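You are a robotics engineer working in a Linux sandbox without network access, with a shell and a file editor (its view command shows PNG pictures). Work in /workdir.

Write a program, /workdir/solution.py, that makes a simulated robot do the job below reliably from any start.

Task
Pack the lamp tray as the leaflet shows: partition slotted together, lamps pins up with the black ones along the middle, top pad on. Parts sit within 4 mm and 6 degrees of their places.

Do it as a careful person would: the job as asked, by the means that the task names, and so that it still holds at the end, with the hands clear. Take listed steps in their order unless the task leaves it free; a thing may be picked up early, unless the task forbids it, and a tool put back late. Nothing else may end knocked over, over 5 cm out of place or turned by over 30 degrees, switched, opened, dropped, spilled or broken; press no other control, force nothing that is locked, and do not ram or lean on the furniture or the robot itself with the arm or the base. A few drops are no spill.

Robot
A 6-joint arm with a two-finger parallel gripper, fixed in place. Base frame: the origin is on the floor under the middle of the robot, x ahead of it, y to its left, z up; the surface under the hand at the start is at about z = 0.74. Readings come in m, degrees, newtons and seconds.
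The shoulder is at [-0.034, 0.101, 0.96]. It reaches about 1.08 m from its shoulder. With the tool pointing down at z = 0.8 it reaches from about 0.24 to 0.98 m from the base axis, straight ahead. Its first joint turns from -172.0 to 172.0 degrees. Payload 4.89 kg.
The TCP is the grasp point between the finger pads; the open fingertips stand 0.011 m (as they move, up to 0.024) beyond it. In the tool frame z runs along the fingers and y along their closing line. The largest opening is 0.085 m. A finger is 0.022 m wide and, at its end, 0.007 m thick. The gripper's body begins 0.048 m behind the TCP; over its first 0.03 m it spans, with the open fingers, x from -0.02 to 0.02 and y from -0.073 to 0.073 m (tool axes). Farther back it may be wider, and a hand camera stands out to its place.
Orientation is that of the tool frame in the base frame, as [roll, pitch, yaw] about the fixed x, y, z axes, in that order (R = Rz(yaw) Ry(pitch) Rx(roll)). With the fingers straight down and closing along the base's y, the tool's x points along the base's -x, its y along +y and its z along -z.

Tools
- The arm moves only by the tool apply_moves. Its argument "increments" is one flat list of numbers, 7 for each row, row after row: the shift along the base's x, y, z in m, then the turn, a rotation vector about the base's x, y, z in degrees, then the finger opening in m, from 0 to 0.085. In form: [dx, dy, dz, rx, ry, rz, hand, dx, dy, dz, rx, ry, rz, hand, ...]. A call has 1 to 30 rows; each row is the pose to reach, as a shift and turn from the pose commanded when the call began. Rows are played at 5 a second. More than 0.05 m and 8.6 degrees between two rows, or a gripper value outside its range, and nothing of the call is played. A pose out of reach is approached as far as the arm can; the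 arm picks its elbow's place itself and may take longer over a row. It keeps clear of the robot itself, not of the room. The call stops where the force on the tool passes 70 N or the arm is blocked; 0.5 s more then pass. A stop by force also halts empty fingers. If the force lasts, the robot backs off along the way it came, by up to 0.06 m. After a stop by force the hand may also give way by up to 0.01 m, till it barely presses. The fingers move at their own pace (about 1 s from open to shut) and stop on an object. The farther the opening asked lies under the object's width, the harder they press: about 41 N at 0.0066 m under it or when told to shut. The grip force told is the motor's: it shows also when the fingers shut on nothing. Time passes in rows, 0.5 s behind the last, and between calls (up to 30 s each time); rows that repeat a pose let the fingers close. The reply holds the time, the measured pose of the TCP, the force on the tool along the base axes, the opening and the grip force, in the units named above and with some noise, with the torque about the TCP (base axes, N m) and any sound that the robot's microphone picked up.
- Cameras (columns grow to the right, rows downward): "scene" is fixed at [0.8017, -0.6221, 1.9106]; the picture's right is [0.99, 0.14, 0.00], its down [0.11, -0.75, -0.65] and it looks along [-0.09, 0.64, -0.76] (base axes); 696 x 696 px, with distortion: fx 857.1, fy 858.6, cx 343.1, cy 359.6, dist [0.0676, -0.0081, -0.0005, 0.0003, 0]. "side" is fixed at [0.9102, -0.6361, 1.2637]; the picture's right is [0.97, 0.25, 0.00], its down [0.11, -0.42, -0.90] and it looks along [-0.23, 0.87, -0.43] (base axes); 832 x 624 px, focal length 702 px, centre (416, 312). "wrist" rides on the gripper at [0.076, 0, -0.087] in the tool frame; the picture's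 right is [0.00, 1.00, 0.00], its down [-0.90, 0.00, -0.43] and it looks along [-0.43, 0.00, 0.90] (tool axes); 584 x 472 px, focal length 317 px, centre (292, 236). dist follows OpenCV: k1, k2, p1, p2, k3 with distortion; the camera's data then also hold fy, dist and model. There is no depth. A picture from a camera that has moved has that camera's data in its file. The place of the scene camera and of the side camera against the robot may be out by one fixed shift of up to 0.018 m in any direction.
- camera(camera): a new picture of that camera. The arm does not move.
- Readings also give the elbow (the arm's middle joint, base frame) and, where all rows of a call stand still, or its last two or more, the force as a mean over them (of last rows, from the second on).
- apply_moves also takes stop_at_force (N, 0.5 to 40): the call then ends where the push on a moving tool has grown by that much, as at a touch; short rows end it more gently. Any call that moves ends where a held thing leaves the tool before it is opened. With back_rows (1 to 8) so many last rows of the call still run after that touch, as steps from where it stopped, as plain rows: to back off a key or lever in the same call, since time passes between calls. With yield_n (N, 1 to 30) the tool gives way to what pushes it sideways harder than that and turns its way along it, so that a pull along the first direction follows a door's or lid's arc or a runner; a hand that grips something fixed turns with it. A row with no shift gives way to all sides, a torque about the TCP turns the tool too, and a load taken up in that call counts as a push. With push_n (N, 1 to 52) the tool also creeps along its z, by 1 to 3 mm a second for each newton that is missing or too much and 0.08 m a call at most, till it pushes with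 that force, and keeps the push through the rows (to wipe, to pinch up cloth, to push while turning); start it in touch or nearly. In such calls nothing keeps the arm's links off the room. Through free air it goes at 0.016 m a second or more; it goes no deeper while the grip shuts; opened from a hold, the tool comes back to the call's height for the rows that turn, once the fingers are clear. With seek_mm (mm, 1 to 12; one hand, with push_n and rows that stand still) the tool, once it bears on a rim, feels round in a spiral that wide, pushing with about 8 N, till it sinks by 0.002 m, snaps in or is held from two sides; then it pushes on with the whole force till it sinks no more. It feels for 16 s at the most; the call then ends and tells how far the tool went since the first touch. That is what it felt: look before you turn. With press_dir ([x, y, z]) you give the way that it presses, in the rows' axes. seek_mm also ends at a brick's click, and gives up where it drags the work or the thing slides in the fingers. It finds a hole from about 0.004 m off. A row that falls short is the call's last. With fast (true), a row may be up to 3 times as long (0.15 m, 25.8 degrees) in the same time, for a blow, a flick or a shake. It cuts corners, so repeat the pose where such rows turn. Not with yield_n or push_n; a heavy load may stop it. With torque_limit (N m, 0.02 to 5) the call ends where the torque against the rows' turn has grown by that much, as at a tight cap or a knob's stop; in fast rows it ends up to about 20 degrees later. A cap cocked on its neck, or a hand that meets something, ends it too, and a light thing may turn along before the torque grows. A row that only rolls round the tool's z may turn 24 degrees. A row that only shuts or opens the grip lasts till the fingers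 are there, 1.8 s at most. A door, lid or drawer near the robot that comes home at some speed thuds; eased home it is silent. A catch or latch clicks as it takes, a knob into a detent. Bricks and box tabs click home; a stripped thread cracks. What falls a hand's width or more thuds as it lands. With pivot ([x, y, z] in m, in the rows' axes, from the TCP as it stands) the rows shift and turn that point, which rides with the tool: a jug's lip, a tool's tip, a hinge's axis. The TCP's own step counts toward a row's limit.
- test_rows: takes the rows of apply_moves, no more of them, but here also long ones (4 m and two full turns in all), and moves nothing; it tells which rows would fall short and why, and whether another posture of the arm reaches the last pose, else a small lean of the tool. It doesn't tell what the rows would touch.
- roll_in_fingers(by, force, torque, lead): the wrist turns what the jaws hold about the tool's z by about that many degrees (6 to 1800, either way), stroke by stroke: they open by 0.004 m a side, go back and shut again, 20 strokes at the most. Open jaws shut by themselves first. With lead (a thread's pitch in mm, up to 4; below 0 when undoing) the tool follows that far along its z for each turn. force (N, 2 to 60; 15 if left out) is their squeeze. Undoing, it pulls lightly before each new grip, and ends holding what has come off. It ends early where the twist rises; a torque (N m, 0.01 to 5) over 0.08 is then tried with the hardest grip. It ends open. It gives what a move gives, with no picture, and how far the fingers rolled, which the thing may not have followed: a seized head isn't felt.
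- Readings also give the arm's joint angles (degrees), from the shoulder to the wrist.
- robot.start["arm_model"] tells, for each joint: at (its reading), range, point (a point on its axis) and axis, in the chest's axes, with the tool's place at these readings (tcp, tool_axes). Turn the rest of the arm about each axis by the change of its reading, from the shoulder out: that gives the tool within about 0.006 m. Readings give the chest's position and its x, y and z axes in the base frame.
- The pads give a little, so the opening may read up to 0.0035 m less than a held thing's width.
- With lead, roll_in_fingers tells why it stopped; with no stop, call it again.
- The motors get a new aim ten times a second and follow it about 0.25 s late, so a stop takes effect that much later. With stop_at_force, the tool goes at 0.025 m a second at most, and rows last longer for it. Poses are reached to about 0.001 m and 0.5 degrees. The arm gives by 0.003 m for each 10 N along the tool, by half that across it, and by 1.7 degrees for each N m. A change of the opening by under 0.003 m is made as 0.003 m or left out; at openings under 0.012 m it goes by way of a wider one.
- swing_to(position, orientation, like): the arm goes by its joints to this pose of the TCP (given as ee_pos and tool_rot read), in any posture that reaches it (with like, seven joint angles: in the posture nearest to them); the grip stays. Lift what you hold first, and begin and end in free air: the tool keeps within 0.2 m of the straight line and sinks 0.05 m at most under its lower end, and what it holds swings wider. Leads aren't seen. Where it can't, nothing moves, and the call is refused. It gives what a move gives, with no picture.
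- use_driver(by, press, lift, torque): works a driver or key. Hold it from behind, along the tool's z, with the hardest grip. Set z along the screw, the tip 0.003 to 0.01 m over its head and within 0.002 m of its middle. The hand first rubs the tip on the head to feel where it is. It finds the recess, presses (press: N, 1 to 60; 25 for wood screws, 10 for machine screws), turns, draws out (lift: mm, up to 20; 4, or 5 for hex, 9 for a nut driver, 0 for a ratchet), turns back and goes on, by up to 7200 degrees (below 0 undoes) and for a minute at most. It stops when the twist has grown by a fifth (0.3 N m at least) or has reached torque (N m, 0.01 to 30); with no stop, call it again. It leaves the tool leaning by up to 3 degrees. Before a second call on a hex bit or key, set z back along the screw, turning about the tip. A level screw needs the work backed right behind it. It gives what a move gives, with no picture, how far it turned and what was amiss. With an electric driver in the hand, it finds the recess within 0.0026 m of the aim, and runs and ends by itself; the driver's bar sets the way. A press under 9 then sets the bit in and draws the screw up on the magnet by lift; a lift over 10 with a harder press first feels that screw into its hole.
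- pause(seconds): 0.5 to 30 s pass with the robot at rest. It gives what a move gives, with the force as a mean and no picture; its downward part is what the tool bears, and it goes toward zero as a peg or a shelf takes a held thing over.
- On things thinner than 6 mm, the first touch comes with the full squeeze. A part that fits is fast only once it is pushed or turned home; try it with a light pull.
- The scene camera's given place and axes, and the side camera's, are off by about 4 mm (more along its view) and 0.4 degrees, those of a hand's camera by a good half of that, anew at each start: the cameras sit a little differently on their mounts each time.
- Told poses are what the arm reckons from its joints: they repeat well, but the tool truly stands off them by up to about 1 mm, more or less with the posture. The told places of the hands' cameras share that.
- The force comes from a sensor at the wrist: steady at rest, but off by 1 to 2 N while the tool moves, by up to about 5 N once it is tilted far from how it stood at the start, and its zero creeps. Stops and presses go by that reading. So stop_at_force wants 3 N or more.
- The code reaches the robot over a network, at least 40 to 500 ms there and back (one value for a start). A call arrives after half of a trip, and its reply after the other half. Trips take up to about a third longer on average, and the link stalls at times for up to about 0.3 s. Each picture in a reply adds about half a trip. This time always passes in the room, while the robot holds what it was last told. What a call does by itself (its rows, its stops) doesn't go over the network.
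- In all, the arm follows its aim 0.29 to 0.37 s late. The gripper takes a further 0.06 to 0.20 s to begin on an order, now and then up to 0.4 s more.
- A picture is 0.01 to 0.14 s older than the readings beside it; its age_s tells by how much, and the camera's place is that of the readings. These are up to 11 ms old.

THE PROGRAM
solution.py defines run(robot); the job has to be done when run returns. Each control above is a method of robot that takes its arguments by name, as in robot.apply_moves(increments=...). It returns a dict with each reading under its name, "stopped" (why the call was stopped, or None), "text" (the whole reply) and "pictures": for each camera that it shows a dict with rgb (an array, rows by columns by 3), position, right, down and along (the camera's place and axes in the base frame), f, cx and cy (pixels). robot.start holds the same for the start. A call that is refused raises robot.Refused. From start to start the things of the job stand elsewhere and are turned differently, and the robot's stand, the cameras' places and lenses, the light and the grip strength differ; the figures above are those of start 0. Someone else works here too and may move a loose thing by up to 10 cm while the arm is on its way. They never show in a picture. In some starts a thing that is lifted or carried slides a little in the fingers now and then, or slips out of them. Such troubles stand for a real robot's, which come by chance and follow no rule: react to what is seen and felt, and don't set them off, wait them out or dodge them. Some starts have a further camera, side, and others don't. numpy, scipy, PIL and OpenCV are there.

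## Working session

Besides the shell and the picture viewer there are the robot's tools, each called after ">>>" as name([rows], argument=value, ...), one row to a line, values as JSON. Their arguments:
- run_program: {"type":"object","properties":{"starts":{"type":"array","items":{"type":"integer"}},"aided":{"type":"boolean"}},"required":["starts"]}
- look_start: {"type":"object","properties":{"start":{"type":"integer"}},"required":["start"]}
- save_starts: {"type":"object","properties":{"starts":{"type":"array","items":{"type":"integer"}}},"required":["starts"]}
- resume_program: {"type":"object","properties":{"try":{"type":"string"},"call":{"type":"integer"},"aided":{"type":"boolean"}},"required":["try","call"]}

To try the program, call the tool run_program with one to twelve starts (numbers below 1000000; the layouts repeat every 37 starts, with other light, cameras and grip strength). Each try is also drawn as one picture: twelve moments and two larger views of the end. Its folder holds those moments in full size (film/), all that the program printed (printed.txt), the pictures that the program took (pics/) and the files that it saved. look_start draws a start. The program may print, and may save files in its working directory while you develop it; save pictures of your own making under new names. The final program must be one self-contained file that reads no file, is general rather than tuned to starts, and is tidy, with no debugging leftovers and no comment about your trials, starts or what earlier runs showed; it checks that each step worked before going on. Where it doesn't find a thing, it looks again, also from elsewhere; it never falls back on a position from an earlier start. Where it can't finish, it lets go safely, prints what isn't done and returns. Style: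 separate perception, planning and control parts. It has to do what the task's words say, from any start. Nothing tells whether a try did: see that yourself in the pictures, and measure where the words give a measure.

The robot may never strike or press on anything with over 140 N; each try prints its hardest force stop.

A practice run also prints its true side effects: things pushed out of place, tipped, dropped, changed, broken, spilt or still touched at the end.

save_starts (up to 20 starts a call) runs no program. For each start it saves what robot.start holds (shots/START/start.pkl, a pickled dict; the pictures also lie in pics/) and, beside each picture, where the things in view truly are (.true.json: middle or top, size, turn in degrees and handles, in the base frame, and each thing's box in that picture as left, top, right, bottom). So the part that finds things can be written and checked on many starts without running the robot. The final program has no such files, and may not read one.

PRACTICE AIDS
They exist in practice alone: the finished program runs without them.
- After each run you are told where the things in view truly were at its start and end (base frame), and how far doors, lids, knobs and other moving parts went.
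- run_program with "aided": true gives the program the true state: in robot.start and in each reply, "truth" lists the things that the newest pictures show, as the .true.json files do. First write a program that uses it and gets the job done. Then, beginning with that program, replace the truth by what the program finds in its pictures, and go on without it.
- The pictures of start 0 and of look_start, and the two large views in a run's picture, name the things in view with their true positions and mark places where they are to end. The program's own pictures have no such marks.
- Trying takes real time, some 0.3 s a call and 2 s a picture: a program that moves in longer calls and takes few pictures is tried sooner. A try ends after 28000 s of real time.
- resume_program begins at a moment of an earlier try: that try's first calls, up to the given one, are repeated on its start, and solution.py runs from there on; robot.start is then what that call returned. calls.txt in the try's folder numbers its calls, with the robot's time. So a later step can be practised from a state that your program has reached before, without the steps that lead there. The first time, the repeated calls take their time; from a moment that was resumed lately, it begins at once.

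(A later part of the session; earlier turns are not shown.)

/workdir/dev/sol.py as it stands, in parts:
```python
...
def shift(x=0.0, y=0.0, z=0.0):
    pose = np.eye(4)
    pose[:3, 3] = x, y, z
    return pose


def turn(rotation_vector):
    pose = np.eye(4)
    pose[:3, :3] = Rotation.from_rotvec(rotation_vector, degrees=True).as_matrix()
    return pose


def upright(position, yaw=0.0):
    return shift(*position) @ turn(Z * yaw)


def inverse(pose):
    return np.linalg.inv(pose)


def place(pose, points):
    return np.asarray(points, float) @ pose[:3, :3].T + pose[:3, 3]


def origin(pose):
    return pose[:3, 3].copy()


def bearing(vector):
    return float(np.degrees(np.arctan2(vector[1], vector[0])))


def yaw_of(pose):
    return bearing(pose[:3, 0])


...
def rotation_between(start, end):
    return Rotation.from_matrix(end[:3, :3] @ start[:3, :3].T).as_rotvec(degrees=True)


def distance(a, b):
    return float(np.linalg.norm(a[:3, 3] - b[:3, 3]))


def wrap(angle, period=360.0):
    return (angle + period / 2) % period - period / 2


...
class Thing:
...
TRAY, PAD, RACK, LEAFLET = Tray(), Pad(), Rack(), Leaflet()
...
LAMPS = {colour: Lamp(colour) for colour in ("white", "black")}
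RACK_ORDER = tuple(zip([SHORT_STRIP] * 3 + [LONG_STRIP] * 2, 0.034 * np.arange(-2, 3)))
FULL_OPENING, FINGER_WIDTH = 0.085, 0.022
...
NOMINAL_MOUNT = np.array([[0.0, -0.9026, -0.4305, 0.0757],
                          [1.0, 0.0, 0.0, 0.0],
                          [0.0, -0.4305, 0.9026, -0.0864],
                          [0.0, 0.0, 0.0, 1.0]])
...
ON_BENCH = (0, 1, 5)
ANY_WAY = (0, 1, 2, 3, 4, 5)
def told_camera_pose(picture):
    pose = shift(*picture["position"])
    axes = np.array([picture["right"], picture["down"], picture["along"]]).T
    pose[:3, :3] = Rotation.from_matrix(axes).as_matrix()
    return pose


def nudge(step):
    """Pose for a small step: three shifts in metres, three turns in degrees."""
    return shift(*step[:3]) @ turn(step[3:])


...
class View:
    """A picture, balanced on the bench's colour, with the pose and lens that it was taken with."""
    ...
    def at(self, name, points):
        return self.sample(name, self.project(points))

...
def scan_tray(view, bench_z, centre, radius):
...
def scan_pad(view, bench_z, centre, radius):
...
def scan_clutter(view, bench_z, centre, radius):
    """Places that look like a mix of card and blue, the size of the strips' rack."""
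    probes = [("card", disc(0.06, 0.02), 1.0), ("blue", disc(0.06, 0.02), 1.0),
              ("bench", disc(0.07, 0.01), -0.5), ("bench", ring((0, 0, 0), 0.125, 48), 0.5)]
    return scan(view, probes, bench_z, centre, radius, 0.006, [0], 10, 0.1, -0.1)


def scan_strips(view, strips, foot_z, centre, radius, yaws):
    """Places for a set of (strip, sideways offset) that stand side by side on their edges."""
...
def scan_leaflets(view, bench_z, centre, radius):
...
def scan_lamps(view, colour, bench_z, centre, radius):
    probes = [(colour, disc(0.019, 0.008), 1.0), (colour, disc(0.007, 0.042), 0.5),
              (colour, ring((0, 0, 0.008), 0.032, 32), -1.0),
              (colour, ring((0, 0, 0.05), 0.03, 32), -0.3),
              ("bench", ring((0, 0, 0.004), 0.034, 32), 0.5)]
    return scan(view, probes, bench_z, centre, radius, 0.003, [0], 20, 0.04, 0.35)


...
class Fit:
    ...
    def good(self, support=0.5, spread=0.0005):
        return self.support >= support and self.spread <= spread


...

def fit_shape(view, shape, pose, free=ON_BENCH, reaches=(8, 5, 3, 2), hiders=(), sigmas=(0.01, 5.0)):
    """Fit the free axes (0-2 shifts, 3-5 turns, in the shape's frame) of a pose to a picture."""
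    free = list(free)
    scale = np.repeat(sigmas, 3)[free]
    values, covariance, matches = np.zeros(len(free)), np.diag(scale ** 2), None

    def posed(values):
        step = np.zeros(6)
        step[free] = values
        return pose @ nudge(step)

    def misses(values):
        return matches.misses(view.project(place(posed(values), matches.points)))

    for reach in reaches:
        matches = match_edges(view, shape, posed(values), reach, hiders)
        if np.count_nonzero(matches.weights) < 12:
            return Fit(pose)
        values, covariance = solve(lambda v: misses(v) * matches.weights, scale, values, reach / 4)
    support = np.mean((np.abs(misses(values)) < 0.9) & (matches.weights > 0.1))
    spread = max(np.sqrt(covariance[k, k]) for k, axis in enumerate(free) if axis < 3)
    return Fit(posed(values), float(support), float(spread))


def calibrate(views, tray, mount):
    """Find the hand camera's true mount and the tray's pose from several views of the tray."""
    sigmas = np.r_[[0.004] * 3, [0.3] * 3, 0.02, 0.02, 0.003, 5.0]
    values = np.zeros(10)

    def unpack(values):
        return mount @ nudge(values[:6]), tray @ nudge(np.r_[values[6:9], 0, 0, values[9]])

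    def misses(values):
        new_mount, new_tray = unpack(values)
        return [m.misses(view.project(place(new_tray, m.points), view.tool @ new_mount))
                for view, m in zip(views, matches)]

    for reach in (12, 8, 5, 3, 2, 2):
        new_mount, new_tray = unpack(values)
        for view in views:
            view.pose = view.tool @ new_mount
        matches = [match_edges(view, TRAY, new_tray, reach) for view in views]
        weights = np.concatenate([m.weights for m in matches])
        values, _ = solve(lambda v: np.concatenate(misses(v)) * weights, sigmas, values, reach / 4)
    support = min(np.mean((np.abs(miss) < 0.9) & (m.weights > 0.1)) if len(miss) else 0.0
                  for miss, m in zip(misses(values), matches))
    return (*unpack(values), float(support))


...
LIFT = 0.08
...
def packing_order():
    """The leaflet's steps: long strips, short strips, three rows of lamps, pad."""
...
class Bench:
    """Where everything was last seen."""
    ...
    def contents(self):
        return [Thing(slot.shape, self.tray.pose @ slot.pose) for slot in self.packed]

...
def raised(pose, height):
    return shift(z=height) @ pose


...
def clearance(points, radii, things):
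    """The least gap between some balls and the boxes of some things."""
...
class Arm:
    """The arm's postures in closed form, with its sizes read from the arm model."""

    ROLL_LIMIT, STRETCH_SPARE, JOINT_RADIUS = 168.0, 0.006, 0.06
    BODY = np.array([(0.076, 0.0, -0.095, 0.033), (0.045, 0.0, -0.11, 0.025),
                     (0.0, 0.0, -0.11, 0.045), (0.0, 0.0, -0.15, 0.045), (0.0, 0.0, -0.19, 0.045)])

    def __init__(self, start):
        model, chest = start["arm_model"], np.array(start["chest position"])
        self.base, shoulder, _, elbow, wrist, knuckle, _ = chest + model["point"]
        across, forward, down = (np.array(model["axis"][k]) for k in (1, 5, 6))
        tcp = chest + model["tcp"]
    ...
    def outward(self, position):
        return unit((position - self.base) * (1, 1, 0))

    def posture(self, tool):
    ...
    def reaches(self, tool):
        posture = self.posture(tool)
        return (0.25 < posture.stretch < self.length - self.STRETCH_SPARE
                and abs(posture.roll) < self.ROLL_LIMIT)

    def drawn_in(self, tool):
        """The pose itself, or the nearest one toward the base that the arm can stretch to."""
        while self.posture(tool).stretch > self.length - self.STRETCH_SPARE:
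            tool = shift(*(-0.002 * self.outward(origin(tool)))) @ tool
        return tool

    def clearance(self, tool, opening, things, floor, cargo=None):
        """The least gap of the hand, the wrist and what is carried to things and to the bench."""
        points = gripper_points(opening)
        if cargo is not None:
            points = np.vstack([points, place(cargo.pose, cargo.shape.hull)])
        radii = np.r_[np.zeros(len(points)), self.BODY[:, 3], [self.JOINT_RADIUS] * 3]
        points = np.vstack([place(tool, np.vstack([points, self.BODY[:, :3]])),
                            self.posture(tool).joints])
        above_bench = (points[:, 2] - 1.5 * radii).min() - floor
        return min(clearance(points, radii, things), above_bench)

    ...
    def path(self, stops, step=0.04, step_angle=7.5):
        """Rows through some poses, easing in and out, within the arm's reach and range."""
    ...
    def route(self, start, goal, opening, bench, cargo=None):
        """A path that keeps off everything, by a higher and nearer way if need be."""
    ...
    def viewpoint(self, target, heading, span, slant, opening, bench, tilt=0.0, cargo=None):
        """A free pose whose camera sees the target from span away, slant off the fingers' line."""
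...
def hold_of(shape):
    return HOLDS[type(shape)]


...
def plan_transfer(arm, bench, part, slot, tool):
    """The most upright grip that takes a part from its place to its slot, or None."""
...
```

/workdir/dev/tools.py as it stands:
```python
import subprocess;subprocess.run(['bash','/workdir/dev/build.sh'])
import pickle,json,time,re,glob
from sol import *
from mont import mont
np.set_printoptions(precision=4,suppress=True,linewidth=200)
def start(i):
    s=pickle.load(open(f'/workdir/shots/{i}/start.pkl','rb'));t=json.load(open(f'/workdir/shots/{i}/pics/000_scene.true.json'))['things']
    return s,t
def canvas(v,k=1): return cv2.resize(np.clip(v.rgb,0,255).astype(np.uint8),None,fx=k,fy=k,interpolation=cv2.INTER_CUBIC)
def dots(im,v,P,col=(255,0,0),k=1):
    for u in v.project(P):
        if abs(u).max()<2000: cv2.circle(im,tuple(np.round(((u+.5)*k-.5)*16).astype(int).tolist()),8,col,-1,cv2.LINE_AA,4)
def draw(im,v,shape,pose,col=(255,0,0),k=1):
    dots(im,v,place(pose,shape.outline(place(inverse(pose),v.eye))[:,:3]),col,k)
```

```bash
cd /workdir && python3 - <<'E'
p='/workdir/src/c_planning.py';s=open(p).read()
s=s.replace("return (0.25 < posture.stretch","return (self.LEAST_STRETCH < posture.stretch")
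s=s.replace("ROLL_LIMIT, STRETCH_SPARE, JOINT_RADIUS = 168.0, 0.006, 0.06","ROLL_LIMIT, LEAST_STRETCH, STRETCH_SPARE = 168.0, 0.16, 0.006\n    JOINT_RADIUS, COLUMN_RADIUS = 0.06, 0.14")
s=s.replace('''        return min(clearance(points, radii, things), above_bench)''','''        off_column = (np.linalg.norm((points - self.base)[:-2, :2], axis=1) - radii[:-2]).min()
        return min(clearance(points, radii, things), above_bench, off_column - self.COLUMN_RADIUS)''')
open(p,'w').write(s)

p='/workdir/src/b_perception.py';s=open(p).read()
s=s.replace('''def fit_shape(view, shape, pose, free=ON_BENCH, reaches=(8, 5, 3, 2), hiders=(), sigmas=(0.01, 5.0)):
    """Fit the free axes (0-2 shifts, 3-5 turns, in the shape's frame) of a pose to a picture."""
    free = list(free)
''','''def fit_shape(view, shape, pose, free=ON_BENCH, reaches=(8, 5, 3, 2), hiders=(), sigmas=(0.01, 5.0),
              frame=None):
    """Fit a pose to a picture along the free axes (0-2 shifts, 3-5 turns) of its own or a frame."""
    free, frame = list(free), pose if frame is None else frame
    in_frame = inverse(frame) @ pose
''')
s=s.replace("        return pose @ nudge(step)\n","        return frame @ nudge(step) @ in_frame\n")
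s=s.replace("sigmas = np.r_[[0.004] * 3, [0.3] * 3, 0.02, 0.02, 0.003, 5.0]","sigmas = np.r_[[0.004] * 3, [0.3] * 3, 0.02, 0.02, 0.001, 5.0]")
s+='''

def find_pins(view, lamp, pose, reach=0.003):
    """A lamp's pose from its pair of pins, and how clearly they stand out."""
    step, half = 0.00025, 64
    ticks = step * np.arange(-half, half + 1)
    xs, ys = np.meshgrid(ticks, ticks)
    top = view.at("colour", place(pose, np.dstack([xs, ys, np.full_like(xs, lamp.HEIGHT)])))
    light = np.log(top.mean(-1) + 10) * (1 if lamp.colour == "black" else -1)
    inner, outer = (cv2.GaussianBlur(light, (0, 0), sigma / step) for sigma in (0.0012, 0.0022))
    spots = inner - outer
    span = int(reach / step)
    best = (-1.0, 0, 0, 0)
    for yaw in np.arange(0, 180, 1.0):
        offset = lamp.PIN_OFFSET / step * turn(Z * yaw)[:2, 0]
        first, second = (cv2.getRectSubPix(spots, (2 * span + 1,) * 2, tuple(half + side * offset))
                         for side in (1, -1))
        score = (first + second) / 2 - np.abs(first - second) / 8
        row, column = np.unravel_index(score.argmax(), score.shape)
        best = max(best, (float(score[row, column]), yaw, column - span, row - span))
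    strength, yaw, column, row = best
    return pose @ upright((step * column, step * row, 0), yaw), strength


# ---- finding the things -----------------------------------------------------------------

def spot_rack(view, bench_z, centre, radius, others, strips):
    """The likeliest place of the rack, by the strips that stand in it."""
    seeds = [pose for pose, _ in scan_clutter(view, bench_z, centre, radius)
             if all(distance(pose, other) > 0.14 for other in others)]
    found = [hit for seed in seeds[:5] for hit in
             scan_strips(view, strips, bench_z + RACK.FLOOR, origin(seed), 0.05, range(0, 360, 2))]
    return max(found, key=lambda hit: hit[1])[0] @ shift(z=-RACK.FLOOR) if found else None


def spot_lamps(view, lamp, bench_z, centre, radius, hiders=()):
    """Upright lamps of one colour whose outlines fit a close picture."""
    fits = [fit_shape(view, lamp, pose, (0, 1), (6, 4, 2), hiders)
            for pose, _ in scan_lamps(view, lamp.colour, bench_z, centre, radius)[:8]]
    return [fit.pose for fit in fits if fit.good(0.5, 0.001)]
'''
open(p,'w').write(s)
E
cat > src/d_control.py <<'E'


# ======================================================================================
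# Control
# ======================================================================================

class Hand:
    """Moves the tool and the fingers, and takes the pictures."""

    ROWS_PER_CALL = 20
    GUARD_FORCE = 6.0

    def __init__(self, robot):
        self.robot, self.reading = robot, robot.start
        self.arm = Arm(robot.start)
        self.mount = NOMINAL_MOUNT
        self.opening = FULL_OPENING
        self.cargo = None

    @property
    def tool(self):
        pose = shift(*self.reading["ee_pos"])
        pose[:3, :3] = Rotation.from_euler("xyz", self.reading["tool_rot"], degrees=True).as_matrix()
        return pose

    @property
    def width(self):
        return float(np.clip(self.reading["width"], 0, FULL_OPENING))

    def holds(self, shape):
        return hold_of(shape).width - 0.002 < self.width < hold_of(shape).width + 0.003

    def look(self):
        picture = self.robot.camera(camera="wrist")["pictures"]["wrist"]
        tool = told_camera_pose(picture) @ inverse(NOMINAL_MOUNT)
        tool[:3, 3] = self.reading["ee_pos"]
        return View(picture, tool @ self.mount, tool, self.width)

    def overlook(self, camera):
        picture = self.robot.camera(camera=camera)["pictures"][camera]
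        return View(picture, told_camera_pose(picture))

    def play(self, poses, **guards):
        """Go through poses, one a row; False if the call was stopped."""
        for first in range(0, len(poses), self.ROWS_PER_CALL):
            tool = self.tool
            rows = [[*(origin(pose) - origin(tool)), *rotation_between(tool, pose), self.opening]
                    for pose in poses[first:first + self.ROWS_PER_CALL]]
            self.reading = self.robot.apply_moves(increments=np.ravel(rows).tolist(), **guards)
            if self.reading["stopped"]:
                return False
        return True

    def travel(self, goal, bench, opening=None):
        """Go to a pose above the things on the bench."""
        self.opening = self.opening if opening is None else opening
        for _ in range(3):
            rows = self.arm.route(self.tool, goal, round(self.width, 2), bench, self.cargo)
            self.play(rows + rows[-1:])
            if distance(self.tool, rows[-1]) < 0.004:
                return True
        return False

    def slide(self, goal, step=0.015, **guards):
        """Go straight to a pose that is near."""
        return self.play(self.arm.path([self.tool, goal], step, 200 * step), **guards)

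    def feel_to(self, goal, step=0.003, force=GUARD_FORCE):
        """Go slowly to a pose, stopping at a touch; returns how far short the tool ended."""
        self.slide(goal, step, stop_at_force=force)
        return distance(self.tool, goal)

    def settle(self, goal, tolerance=0.0004):
        """Reach a pose closely: the joints stick, so each try comes in slowly from aside."""
        aside = goal @ nudge([0.002, 0.002, -0.003, 0.4, 0.4, 0.8])
        for _ in range(4):
            self.play(self.arm.path([self.tool, aside], 0.015, 4.0)
                      + self.arm.path([aside, goal], 0.0015, 0.4))
            miss = (origin(self.tool) - origin(goal))[:2]
            if np.linalg.norm(miss) < tolerance and np.linalg.norm(rotation_between(self.tool, goal)) < 0.5:
                break

    def set_fingers(self, opening):
        self.opening = opening
        self.play([self.tool])

    def rise(self, height, step=0.015):
        return self.slide(self.arm.drawn_in(raised(self.tool, height)), step)
E
cat > src/e_job.py <<'E'


# ======================================================================================
# The job
# ======================================================================================

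BENCH_HEIGHT = 0.74
WORK_CENTRE, WORK_RADIUS = (0.7, 0.15), 0.65


class Unfinished(Exception):
    """The job cannot be taken further."""


class Job:
    def __init__(self, robot):
        self.hand = Hand(robot)
        self.arm = self.hand.arm
        self.bench = None

    # ---- finding ------------------------------------------------------------------------

    def view_of(self, target, span, slant=15.0, heading=None, tilt=0.0, opening=None):
        hand = self.hand
        if heading is None:
            heading = bearing(self.arm.outward(target))
        opening = hand.opening if opening is None else opening
        pose = self.arm.viewpoint(target, heading, span, slant, opening, self.bench, tilt, hand.cargo)
        hand.travel(pose, self.bench, opening)
        return hand.look()

    def survey(self):
        view = self.hand.overlook("scene")
        area = (BENCH_HEIGHT, WORK_CENTRE, WORK_RADIUS)
        self.bench = bench = Bench(scan_tray(view, *area)[0][0])
        bench.fixtures = [Thing(LEAFLET, pose @ LEAFLET.LEAN) for pose, _ in scan_leaflets(view, *area)[:1]]
        rough = fit_shape(view, TRAY, bench.tray.pose, reaches=(4, 3, 2)).pose
        self.calibrate()
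        view.pose = shift(*(origin(bench.tray.pose) - origin(rough))) @ view.pose
        area = (bench.height, WORK_CENTRE, WORK_RADIUS)
        bench.fixtures = [Thing(LEAFLET, pose @ LEAFLET.LEAN) for pose, _ in scan_leaflets(view, *area)[:1]]
        pad = scan_pad(view, *area)[0][0]
        rack = spot_rack(view, *area, [pad, bench.tray.pose], RACK_ORDER)
        bench.fixtures.append(Thing(RACK, rack))
        bench.loose = [Thing(PAD, pad)]
        bench.loose += [Thing(strip, rack @ shift(0, y, RACK.FLOOR)) for strip, y in RACK_ORDER]
        self.hints = {lamp: [pose for pose, _ in scan_lamps(view, lamp.colour, *area)]
                      for lamp in LAMPS.values()}

    def calibrate(self):
        bench = self.bench
        for _ in range(3):
            view = self.view_of(origin(bench.tray.pose), 0.32, opening=0.06)
            tray = scan_tray(view, BENCH_HEIGHT, origin(bench.tray.pose), 0.15)[0][0]
            bench.tray.pose = fit_shape(view, TRAY, tray, reaches=(12, 8, 5, 3)).pose
            target = origin(bench.tray.pose) + TRAY.HEIGHT * Z
            ahead = bearing(self.arm.outward(target))
            views = [self.view_of(target, 0.21, 12.0, ahead + veer, tilt)
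                     for veer, tilt in ((-100, 0), (-50, 25), (0, 0), (50, 25), (100, 0))]
            mount, tray, support = calibrate(views, bench.tray.pose, NOMINAL_MOUNT)
            say("calibrated", (inverse(NOMINAL_MOUNT) @ mount), tray, support)
            if support > 0.5:
                if tray[:3, 1] @ self.arm.outward(origin(tray)) < 0:
                    tray = tray @ turn(Z * 180)
                self.hand.mount, bench.tray.pose, bench.height = mount, tray, tray[2, 3]
                return
        raise Unfinished("the tray was not found")

    def find_strip(self, strip):
        bench = self.bench
        part = [thing for thing in bench.loose if thing.shape is strip][-1]
        heading = yaw_of(part.pose)
        if abs(wrap(heading - bearing(self.arm.outward(origin(part.pose))))) > 90:
            heading += 180
        near_end = origin(part.pose) - turn(Z * heading)[:3, 0] * strip.length / 2 + strip.HEIGHT * Z
        view = self.view_of(near_end, 0.17, 0.0, heading, opening=0.04)
        rack = bench.fixtures[-1]
        strips = [thing for thing in bench.loose if isinstance(thing.shape, Strip)]
        order = [(thing.shape, (inverse(rack.pose) @ thing.pose)[1, 3]) for thing in strips]
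        yaw = round(yaw_of(rack.pose))
        hits = scan_strips(view, order, bench.height + RACK.FLOOR, origin(rack.pose), 0.03, range(yaw - 6, yaw + 7))
        rack.pose = hits[0][0] @ shift(z=-RACK.FLOOR)
        for thing, (_, y) in zip(strips, order):
            thing.pose = rack.pose @ shift(0, y, RACK.FLOOR)
        fit = fit_shape(view, strip, part.pose, reaches=(6, 4, 3, 2), hiders=bench.things(but=part))
        say("strip", fit.pose, fit.support, fit.spread, hits[0][1])
        if not fit.good(0.6):
            return None
        part.pose = fit.pose
        return part

    def find_lamp(self, lamp):
        bench = self.bench
        while True:
            known = [thing for thing in bench.loose if thing.shape is lamp]
            if known:
                guess = min(known, key=lambda thing: distance(thing.pose, bench.tray.pose)).pose
            elif self.hints[lamp]:
                guess = self.hints[lamp].pop(0)
            else:
                return None
            view = self.view_of(origin(guess) + lamp.HEIGHT * Z, 0.15, 12.0, opening=hold_of(lamp).approach)
            bench.loose = [thing for thing in bench.loose if thing.pose is not guess]
            for kind in LAMPS.values():
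                for pose in spot_lamps(view, kind, bench.height, origin(guess), 0.15, [bench.tray]):
                    if np.all(np.abs((inverse(bench.tray.pose) @ pose)[:2, 3]) < TRAY.OUTER):
                        continue
                    bench.loose = [thing for thing in bench.loose if distance(thing.pose, pose) > 0.04]
                    bench.loose.append(Thing(kind, pose))
                    self.hints[kind] = [hint for hint in self.hints[kind] if distance(hint, pose) > 0.04]
            for part in bench.loose:
                if part.shape is lamp and distance(part.pose, guess) < 0.03:
                    pins, strength = find_pins(view, lamp, part.pose)
                    say("lamp", part.pose, pins, strength)
                    part.pose = upright(origin(part.pose), yaw_of(pins))
                    return part

    def find_pad(self, pad):
        bench = self.bench
        part = [thing for thing in bench.loose if thing.shape is pad][0]
        view = self.view_of(origin(part.pose), 0.25, 15.0, opening=0.05)
        pose = scan_pad(view, bench.height, origin(part.pose), 0.15)[0][0]
        fit = fit_shape(view, pad, pose)
        say("pad", fit.pose, fit.support, fit.spread)
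        if not fit.good(0.6):
            return None
        part.pose = fit.pose
        return part

    # ---- moving parts -------------------------------------------------------------------

    def pick(self, part, transfer):
        hand, bench, hold = self.hand, self.bench, hold_of(part.shape)
        take = part.pose @ transfer.take
        hand.travel(self.arm.drawn_in(raised(take, 0.06)), bench, hold.approach)
        hand.settle(raised(take, 0.03), 0.001)
        if hand.feel_to(take, 0.005) > 0.003:
            hand.rise(LIFT)
            return False
        hand.set_fingers(0.0)
        grip = inverse(part.pose) @ hand.tool @ inverse(transfer.take) @ transfer.grip
        hand.cargo = Thing(part.shape, inverse(grip))
        hand.cargo.pose = shift(y=-hand.cargo.pose[1, 3]) @ hand.cargo.pose
        say("gripped", hand.width, hand.cargo.pose)
        bench.loose.remove(part)
        hand.rise(0.03, 0.006)
        hand.rise(LIFT - 0.03)
        if isinstance(part.shape, Strip):
            hand.look()
        return hand.holds(part.shape)

    def put(self, slot, transfer):
        hand, bench, hold = self.hand, self.bench, hold_of(slot.shape)

        def goal():
            return bench.tray.pose @ transfer.seat @ inverse(hand.cargo.pose)

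        hand.travel(raised(goal(), LIFT), bench)
        for _ in range(3):
            view = hand.look()
            held = Thing(slot.shape, view.tool @ hand.cargo.pose)
            fit = fit_shape(view, TRAY, bench.tray.pose, reaches=(4, 3, 2), hiders=bench.contents() + [held])
            say("tray", inverse(bench.tray.pose) @ fit.pose, fit.support, fit.spread)
            if fit.good():
                bench.tray.pose = fit.pose
            if slot.shape is PAD:
                fit = fit_shape(view, PAD, held.pose, ANY_WAY, (16, 12, 8, 5, 3, 2), frame=view.tool)
                say("in hand", inverse(held.pose) @ fit.pose, fit.support, fit.spread)
                hand.cargo.pose = inverse(view.tool) @ fit.pose
            hand.settle(raised(goal(), 0.048))
            if not isinstance(slot.shape, Lamp):
                hand.look()
            short = hand.feel_to(goal())
            say("lowered", short, hand.reading["force"], hand.reading["torque"])
            if short < 0.003:
                break
            hand.slide(raised(goal(), LIFT))
        else:
            raise Unfinished("blocked")
        hand.set_fingers(hold.release)
        hand.cargo = None
        bench.packed.append(slot)
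        hand.rise(0.03, 0.008)
        hand.rise(LIFT - 0.03)
        hand.look()
        return True

    def pack(self, slot):
        finder = {Strip: self.find_strip, Lamp: self.find_lamp, Pad: self.find_pad}[type(slot.shape)]
        for _ in range(3):
            part = finder(slot.shape)
            if part is None:
                continue
            transfer = plan_transfer(self.arm, self.bench, part, slot, self.hand.tool)
            if transfer is None:
                raise Unfinished("out of reach")
            if self.pick(part, transfer):
                self.put(slot, transfer)
                return
            self.hand.cargo = None
        raise Unfinished("not packed")

    def run(self):
        self.survey()
        for slot in packing_order():
            self.pack(slot)
        self.hand.rise(0.1)


def run(robot):
    try:
        Job(robot).run()
    except Unfinished as reason:
        print("Not done:", reason)
E
cat > dev/footer.py <<'E'


# DEV ONLY
import pickle as _pk, time as _tm, copy as _cp, traceback as _tb
_LOG = []
_JOB = [None]
def _fmt(a):
    if isinstance(a, np.ndarray) and a.shape == (4, 4):
        r = Rotation.from_matrix(a[:3, :3]).as_rotvec(degrees=True)
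        return "[%.1f %.1f %.1f | %.1f %.1f %.1f]" % (*(a[:3, 3] * 1e3), *r)
    if isinstance(a, (float, np.floating)):
        return "%.4f" % a
    if isinstance(a, Thing): return a.shape.name + _fmt(a.pose)
    if isinstance(a, Fit): return "Fit(%s %.2f %.2fmm)" % (_fmt(a.pose), a.support, a.spread * 1e3)
    if isinstance(a, (list, tuple)): return "(" + " ".join(map(_fmt, a)) + ")"
    return str(a)
def say(*a):
    print("   ", *map(_fmt, a))
_run = run
def run(robot):
    count = [0]
    class Spy:
        start = robot.start
        Refused = robot.Refused
        def __getattr__(self, name):
            def call(**kw):
                count[0] += 1
                o = getattr(robot, name)(**kw)
                if name == "camera":
                    j = _JOB[0]; b = j.bench
                    pic = o["pictures"][kw["camera"]]
                    _LOG.append(dict(call=count[0], camera=kw["camera"], meta={k: v for k, v in pic.items() if k != "rgb"},
                        png=cv2.imencode(".png", pic["rgb"])[1], reading={k: v for k, v in j.hand.reading.items() if k not in ("pictures", "text")},
                        mount=j.hand.mount, cargo=j.hand.cargo and (j.hand.cargo.shape.name, j.hand.cargo.pose),
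                        things=b and [(t.shape.name, t.pose) for t in b.things()], packed=b and len(b.packed), truth=o.get("truth")))
                    print("PIC", len(_LOG) - 1, "call", count[0], kw["camera"], "t", j.hand.reading["time"])
                elif o.get("stopped"):
                    print("STOP call", count[0], o["stopped"][:90], o["ee_pos"], o["force"], o["torque"], o["width"])
                elif "sound" in o.get("text", "") or "heard" in o.get("text", ""):
                    print("SOUND call", count[0], o["text"][-200:])
                return o
            return call
    init = Job.__init__
    def spy_init(self, r):
        init(self, r); _JOB[0] = self
    Job.__init__ = spy_init
    t0 = _tm.process_time()
    try:
        _run(Spy())
    except Exception:
        print(_tb.format_exc())
    finally:
        Job.__init__ = init
        _pk.dump(_LOG, open("log.pkl", "wb"))
        print("cpu", _tm.process_time() - t0, "calls", count[0], "pics", len(_LOG))
E
cat > dev/build.sh <<'E'
cd /workdir; cat src/*.py dev/footer.py > ${1:-dev/sol.py}
E
bash dev/build.sh solution.py; python3 dev/t8.py | sed -n '7,7p;15,15p;20,20p'
```

```text
2 [0, 0, 0, 0, 0, 0, 0, 0, 0, 0, 0, 0, 0, 0, 0, (0, 0, 0.0)] 2.3
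10 [0, 0, 0, 0, 0, 0, 0, 0, 0, 0, 0, 0, 0, 0, 0, (0, 0, 0.0)] 2.2
15 [0, 0, 0, 0, 0, 0, 0, 0, 0, 0, 0, 0, 0, 0, 0, (12, 0, 0.0)] 2.3
```

>>> run_program(starts=[0])

```text
start 0: the program ran to its end; ended at 703 s after 339 calls; force stops 0; side effects: none; picture: runs/005_start0/film.png
truly, at the start (base frame, m): lamp tray middle [0.743, 0.274, 0.764], turned 58.0 degrees; long partition strip middle [0.83, 0.005, 0.766], turned -55.0 degrees; long partition strip middle [0.858, 0.024, 0.766], turned -55.0 degrees; short partition strip middle [0.746, -0.053, 0.766], turned -55.0 degrees; short partition strip middle [0.774, -0.034, 0.766], turned -55.0 degrees; short partition strip middle [0.802, -0.014, 0.766], turned -55.0 degrees; white spot lamp middle [0.641, 0.072, 0.769], turned 33.0 degrees; white spot lamp middle [0.395, 0.321, 0.769], turned -78.0 degrees; white spot lamp middle [0.655, 0.666, 0.769], turned -133.0 degrees; white spot lamp middle [0.511, 0.339, 0.769], turned -101.0 degrees; black spot lamp middle [0.458, 0.267, 0.769], turned -52.0 degrees; black spot lamp middle [0.341, 0.4, 0.769], turned 174.0 degrees; black spot lamp middle [0.498, 0.203, 0.769], turned -139.0 degrees; black spot lamp middle [0.585, 0.509, 0.769], turned -117.0 degrees; white spot lamp middle [0.471, 0.458, 0.769], turned 146.0 degrees; white spot lamp middle [0.663, 0.427, 0.769], turned 36.0 degrees
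truly, at the end (base frame, m): lamp tray middle [0.743, 0.275, 0.764], turned 59.0 degrees; long partition strip middle [0.719, 0.289, 0.762], turned 59.0 degrees; long partition strip middle [0.768, 0.26, 0.762], turned 59.0 degrees; short partition strip middle [0.714, 0.226, 0.762], turned -31.0 degrees; short partition strip middle [0.773, 0.324, 0.762], turned -31.0 degrees; short partition strip middle [0.743, 0.275, 0.762], turned -31.0 degrees; white spot lamp middle [0.836, 0.318, 0.773], turned 78.0 degrees; white spot lamp middle [0.806, 0.27, 0.773], turned -121.0 degrees; white spot lamp middle [0.679, 0.28, 0.773], turned -122.0 degrees; white spot lamp middle [0.776, 0.221, 0.773], turned -120.0 degrees; black spot lamp middle [0.729, 0.251, 0.773], turned -119.0 degrees; black spot lamp middle [0.698, 0.201, 0.773], turned 58.0 degrees; black spot lamp middle [0.787, 0.348, 0.773], turned -122.0 degrees; black spot lamp middle [0.759, 0.3, 0.773], turned -121.0 degrees; white spot lamp middle [0.738, 0.378, 0.773], turned 59.0 degrees; white spot lamp middle [0.747, 0.173, 0.773], turned 59.0 degrees
 | 0.0 0.0 -0.0] 1.0000 0.0001
    lowered 0.0005 (-0.1000 1.0000 0.0000) (-0.1300 -0.0100 0.0200)
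PIC 50 call 210 wrist t 424.2
PIC 51 call 212 wrist t 427.3
    lamp [584.9 509.5 740.2 | 0.0 0.0 0.0] [584.9 509.0 740.2 | 0.0 0.0 64.0] 0.2547
    gripped 0.0220 [0.1 0.0 60.3 | -68.3 -166.5 0.7]
PIC 52 call 220 wrist t 444.3
    tray [-0.5 -0.2 0.0 | 0.0 0.0 0.0] 0.9893 0.0000
    lowered 0.0009 (-0.6000 0.2000 0.0000) (-0.0200 -0.0800 0.0200)
PIC 53 call 227 wrist t 459.8
PIC 54 call 229 wrist t 462.9
    lamp [457.6 267.5 740.2 | 0.0 0.0 0.0] [457.3 267.2 740.2 | 0.0 0.0 127.0] 0.3752
    gripped 0.0223 [-0.3 0.0 60.8 | -127.1 -127.5 0.2]
PIC 55 call 237 wrist t 479.8
    tray [0.1 -0.3 0.0 | 0.0 0.0 0.0] 0.9903 0.0000
    lowered 0.0006 (0.3000 0.4000 0.3000) (-0.0500 0.0500 0.0200)
PIC 56 call 246 wrist t 500.4
PIC 57 call 248 wrist t 504.4
    lamp [341.1 400.7 740.2 | 0.0 0.0 0.0] [341.1 400.7 740.2 | 0.0 0.0 174.0] 0.3274
    gripped 0.0223 [-0.2 0.0 60.3 | -142.5 -109.7 -0.2]
PIC 58 call 258 wrist t 528.1
    tray [0.4 0.0 0.0 | 0.0 0.0 -0.2] 0.9884 0.0001
    lowered 0.0005 (-0.2000 0.8000 -0.2000) (-0.1100 -0.0300 0.0300)
PIC 59 call 267 wrist t 549.0
PIC 60 call 269 wrist t 552.8
PIC 61 call 271 wrist t 555.3
    lamp [470.7 458.5 740.2 | 0.0 0.0 0.0] [470.7 458.2 740.2 | 0.0 0.0 146.0] 0.2296
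    gripped 0.0223 [-0.5 0.0 60.4 | 127.2 127.0 -0.2]
PIC 62 call 279 wrist t 572.8
    tray [-0.5 1.0 0.0 | 0.0 0.0 0.3] 0.9886 0.0000
    lowered 0.0006 (0.0000 0.7000 -0.3000) (-0.1000 -0.0100 0.0200)
PIC 63 call 288 wrist t 593.4
PIC 64 call 290 wrist t 596.9
PIC 65 call 292 wrist t 599.9
    lamp [393.7 490.8 740.2 | 0.0 0.0 0.0] [393.7 490.5 740.2 | 0.0 0.0 26.0] 0.1871
    gripped 0.0223 [-0.8 0.0 60.8 | -23.5 -178.2 -0.1]
PIC 66 call 300 wrist t 617.4
    tray [0.0 -1.1 0.0 | 0.0 0.0 -0.1] 0.9533 0.0100
    lowered 0.0004 (0.1000 0.0000 0.1000) (0.0000 0.0300 0.0300)
PIC 67 call 309 wrist t 638.0
PIC 68 call 311 wrist t 641.7
    lamp [654.4 667.2 740.2 | 0.0 0.0 0.0] [653.9 666.4 740.2 | 0.0 0.0 48.0] 0.2159
    gripped 0.0220 [0.7 0.0 61.4 | -47.0 -173.6 0.1]
PIC 69 call 319 wrist t 659.4
    tray [-0.1 -1.9 0.0 | 0.0 0.0 -0.1] 0.8798 0.0000
    lowered 0.0006 (-0.4000 1.0000 -0.3000) (-0.1400 -0.0600 0.0100)
PIC 70 call 327 wrist t 678.0
PIC 71 call 329 wrist t 681.8
PIC 72 call 331 wrist t 685.7
PIC 73 call 334 wrist t 692.5
PIC 74 call 337 wrist t 698.7
PIC 75 call 339 wrist t 702.9
Not done: not packed
cpu 9.884488720999999 calls 339 pics 76
```

```bash
cd /workdir
head -90 runs/005_start0/printed.txt
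```

```text
PIC 0 call 1 scene t 0.0
PIC 1 call 3 wrist t 4.7
PIC 2 call 5 wrist t 9.2
PIC 3 call 7 wrist t 12.9
PIC 4 call 9 wrist t 16.5
PIC 5 call 11 wrist t 20.1
PIC 6 call 13 wrist t 23.7
    calibrated [-1.0 2.9 -2.3 | 0.2 0.2 -0.2] [742.0 275.3 740.2 | 0.0 0.0 58.6] 0.8962
PIC 7 call 16 wrist t 32.3
    strip [855.8 29.1 748.2 | 0.0 0.0 -54.8] 0.9500 0.0100 0.3131
PIC 8 call 18 wrist t 34.3
    strip [856.0 29.2 748.2 | 0.0 0.0 -54.9] 0.9362 0.0100 0.2626
PIC 9 call 20 wrist t 36.1
    strip [858.6 25.7 748.2 | 0.0 0.0 -54.8] 1.0000 0.0001 0.2641
    gripped 0.0029 [0.1 0.0 41.4 | 0.4 180.0 -0.2]
PIC 10 call 27 wrist t 49.4
PIC 11 call 29 wrist t 54.2
    tray [-0.0 -0.4 0.0 | 0.0 0.0 0.1] 0.8736 0.0100
PIC 12 call 31 wrist t 57.3
    lowered 0.0003 (0.3000 0.6000 -0.1000) (-0.0700 0.0500 0.0100)
PIC 13 call 36 wrist t 67.3
PIC 14 call 38 wrist t 72.1
    strip [830.6 6.5 748.2 | 0.0 0.0 -54.8] 0.9574 0.0001 0.2865
    gripped 0.0029 [-0.0 0.0 41.4 | 0.3 -179.8 -0.3]
PIC 15 call 45 wrist t 85.6
PIC 16 call 47 wrist t 90.4
    tray [0.0 -0.5 0.0 | 0.0 0.0 0.3] 0.9885 0.0100
PIC 17 call 49 wrist t 93.5
    lowered 0.0006 (-0.7000 1.0000 0.1000) (-0.1400 -0.1000 0.0100)
PIC 18 call 54 wrist t 104.2
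PIC 19 call 56 wrist t 109.0
    strip [802.9 -13.0 748.2 | 0.0 0.0 -54.7] 1.0000 0.0001 0.2850
    gripped 0.0029 [-0.2 0.0 41.5 | -0.3 -179.9 -0.3]
PIC 20 call 63 wrist t 122.1
PIC 21 call 65 wrist t 125.3
    tray [-0.5 0.1 0.0 | 0.0 0.0 0.7] 0.9678 0.0000
PIC 22 call 69 wrist t 133.6
    lowered 0.0002 (-0.2000 1.5000 0.3000) (-0.2100 -0.0200 0.0100)
PIC 23 call 74 wrist t 144.2
PIC 24 call 76 wrist t 147.5
    strip [775.1 -32.4 748.2 | 0.0 0.0 -54.7] 0.9889 0.0001 0.2362
    gripped 0.0029 [0.1 0.0 41.1 | -0.3 -179.6 0.2]
PIC 25 call 83 wrist t 160.9
PIC 26 call 85 wrist t 164.3
    tray [0.1 0.5 0.0 | 0.0 0.0 0.0] 0.9957 0.0000
PIC 27 call 89 wrist t 172.6
STOP call 90 stopped in row 15: the force on the tool changed by as much as was asked; the commanded po [0.7725, 0.3247, 0.8] [0.0, 1.0, -0.4] [-0.15, 0.01, 0.01] 0.0029
    lowered 0.0137 (0.0000 1.0000 -0.4000) (-0.1500 0.0100 0.0100)
PIC 28 call 92 wrist t 178.6
    tray [-0.1 0.1 0.0 | 0.0 0.0 -0.0] 0.9958 0.0000
PIC 29 call 96 wrist t 186.9
    lowered 0.0002 (-0.3000 0.6000 0.2000) (-0.0800 -0.0400 0.0200)
PIC 30 call 101 wrist t 197.0
PIC 31 call 103 wrist t 200.6
    strip [747.2 -51.8 748.2 | 0.0 0.0 -54.7] 0.8111 0.0001 0.2403
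    gripped 0.0029 [-0.1 0.0 41.4 | 0.0 179.7 0.0]
PIC 32 call 110 wrist t 213.8
PIC 33 call 112 wrist t 216.8
    tray [-0.1 -0.7 0.0 | 0.0 0.0 0.1] 0.9827 0.0000
PIC 34 call 114 wrist t 219.9
    lowered 0.0006 (-0.5000 0.8000 1.0000) (-0.1100 -0.0600 0.0200)
PIC 35 call 119 wrist t 229.9
PIC 36 call 121 wrist t 232.8
    lamp [641.4 72.5 740.2 | 0.0 0.0 0.0] [638.7 73.0 740.2 | 0.0 0.0 14.0] 0.0170
    gripped 0.0223 [0.4 0.0 60.3 | -46.5 -173.6 -0.9]
PIC 37 call 130 wrist t 252.5
    tray [0.6 0.8 0.0 | 0.0 0.0 0.0] 1.0000 0.0000
    lowered 0.0006 (-0.6000 0.6000 0.2000) (-0.0900 -0.0700 0.0100)
PIC 38 call 136 wrist t 265.9
PIC 39 call 138 wrist t 269.8
    lamp [394.1 321.6 740.2 | 0.0 0.0 0.0] [393.9 321.3 740.2 | 0.0 0.0 104.0] 0.1046
    gripped 0.0223 [-0.2 0.0 61.4 | -89.6 -155.9 -0.2]
PIC 40 call 146 wrist t 286.9
    tray [-0.2 -0.5 0.0 | 0.0 0.0 0.0] 0.9870 0.0000
    lowered 0.0003 (-0.5000 0.5000 0.0000) (-0.0600 -0.0600 0.0200)
PIC 41 call 155 wrist t 307.4
PIC 42 call 157 wrist t 310.6
    lamp [510.9 339.6 740.2 | 0.0 0.0 0.0] [510.6 339.4 740.2 | 0.0 0.0 79.0] 0.2126
    gripped 0.0220 [0.2 0.0 60.0 | 68.9 165.9 0.0]
PIC 43 call 165 wrist t 327.2
    tray [0.3 -0.3 0.0 | 0.0 0.0 -0.0] 1.0000 0.0000
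    lowered 0.0005 (0.1000 0.5000 -0.3000) (-0.0700 0.0200 0.0200)
PIC 44 call 172 wrist t 342.6
PIC 45 call 174 wrist t 345.7
    lamp [663.1 427.8 740.2 | 0.0 0.0 0.0] [662.8 427.5 740.2 | 0.0 0.0 37.0] 0.2769
    gripped 0.0220 [-0.0 0.0 60.9 | 68.3 166.5 -0.3]
PIC 46 call 182 wrist t 362.8
    tray [-0.4 -0.4 0.0 | 0.0 0.0 -0.0] 0.9474 0.0001
    lowered 0.0008 (-0.1000 0.2000 -0.2000) (-0.0200 -0.0200 0.0400)
PIC 47 call 191 wrist t 383.5
```

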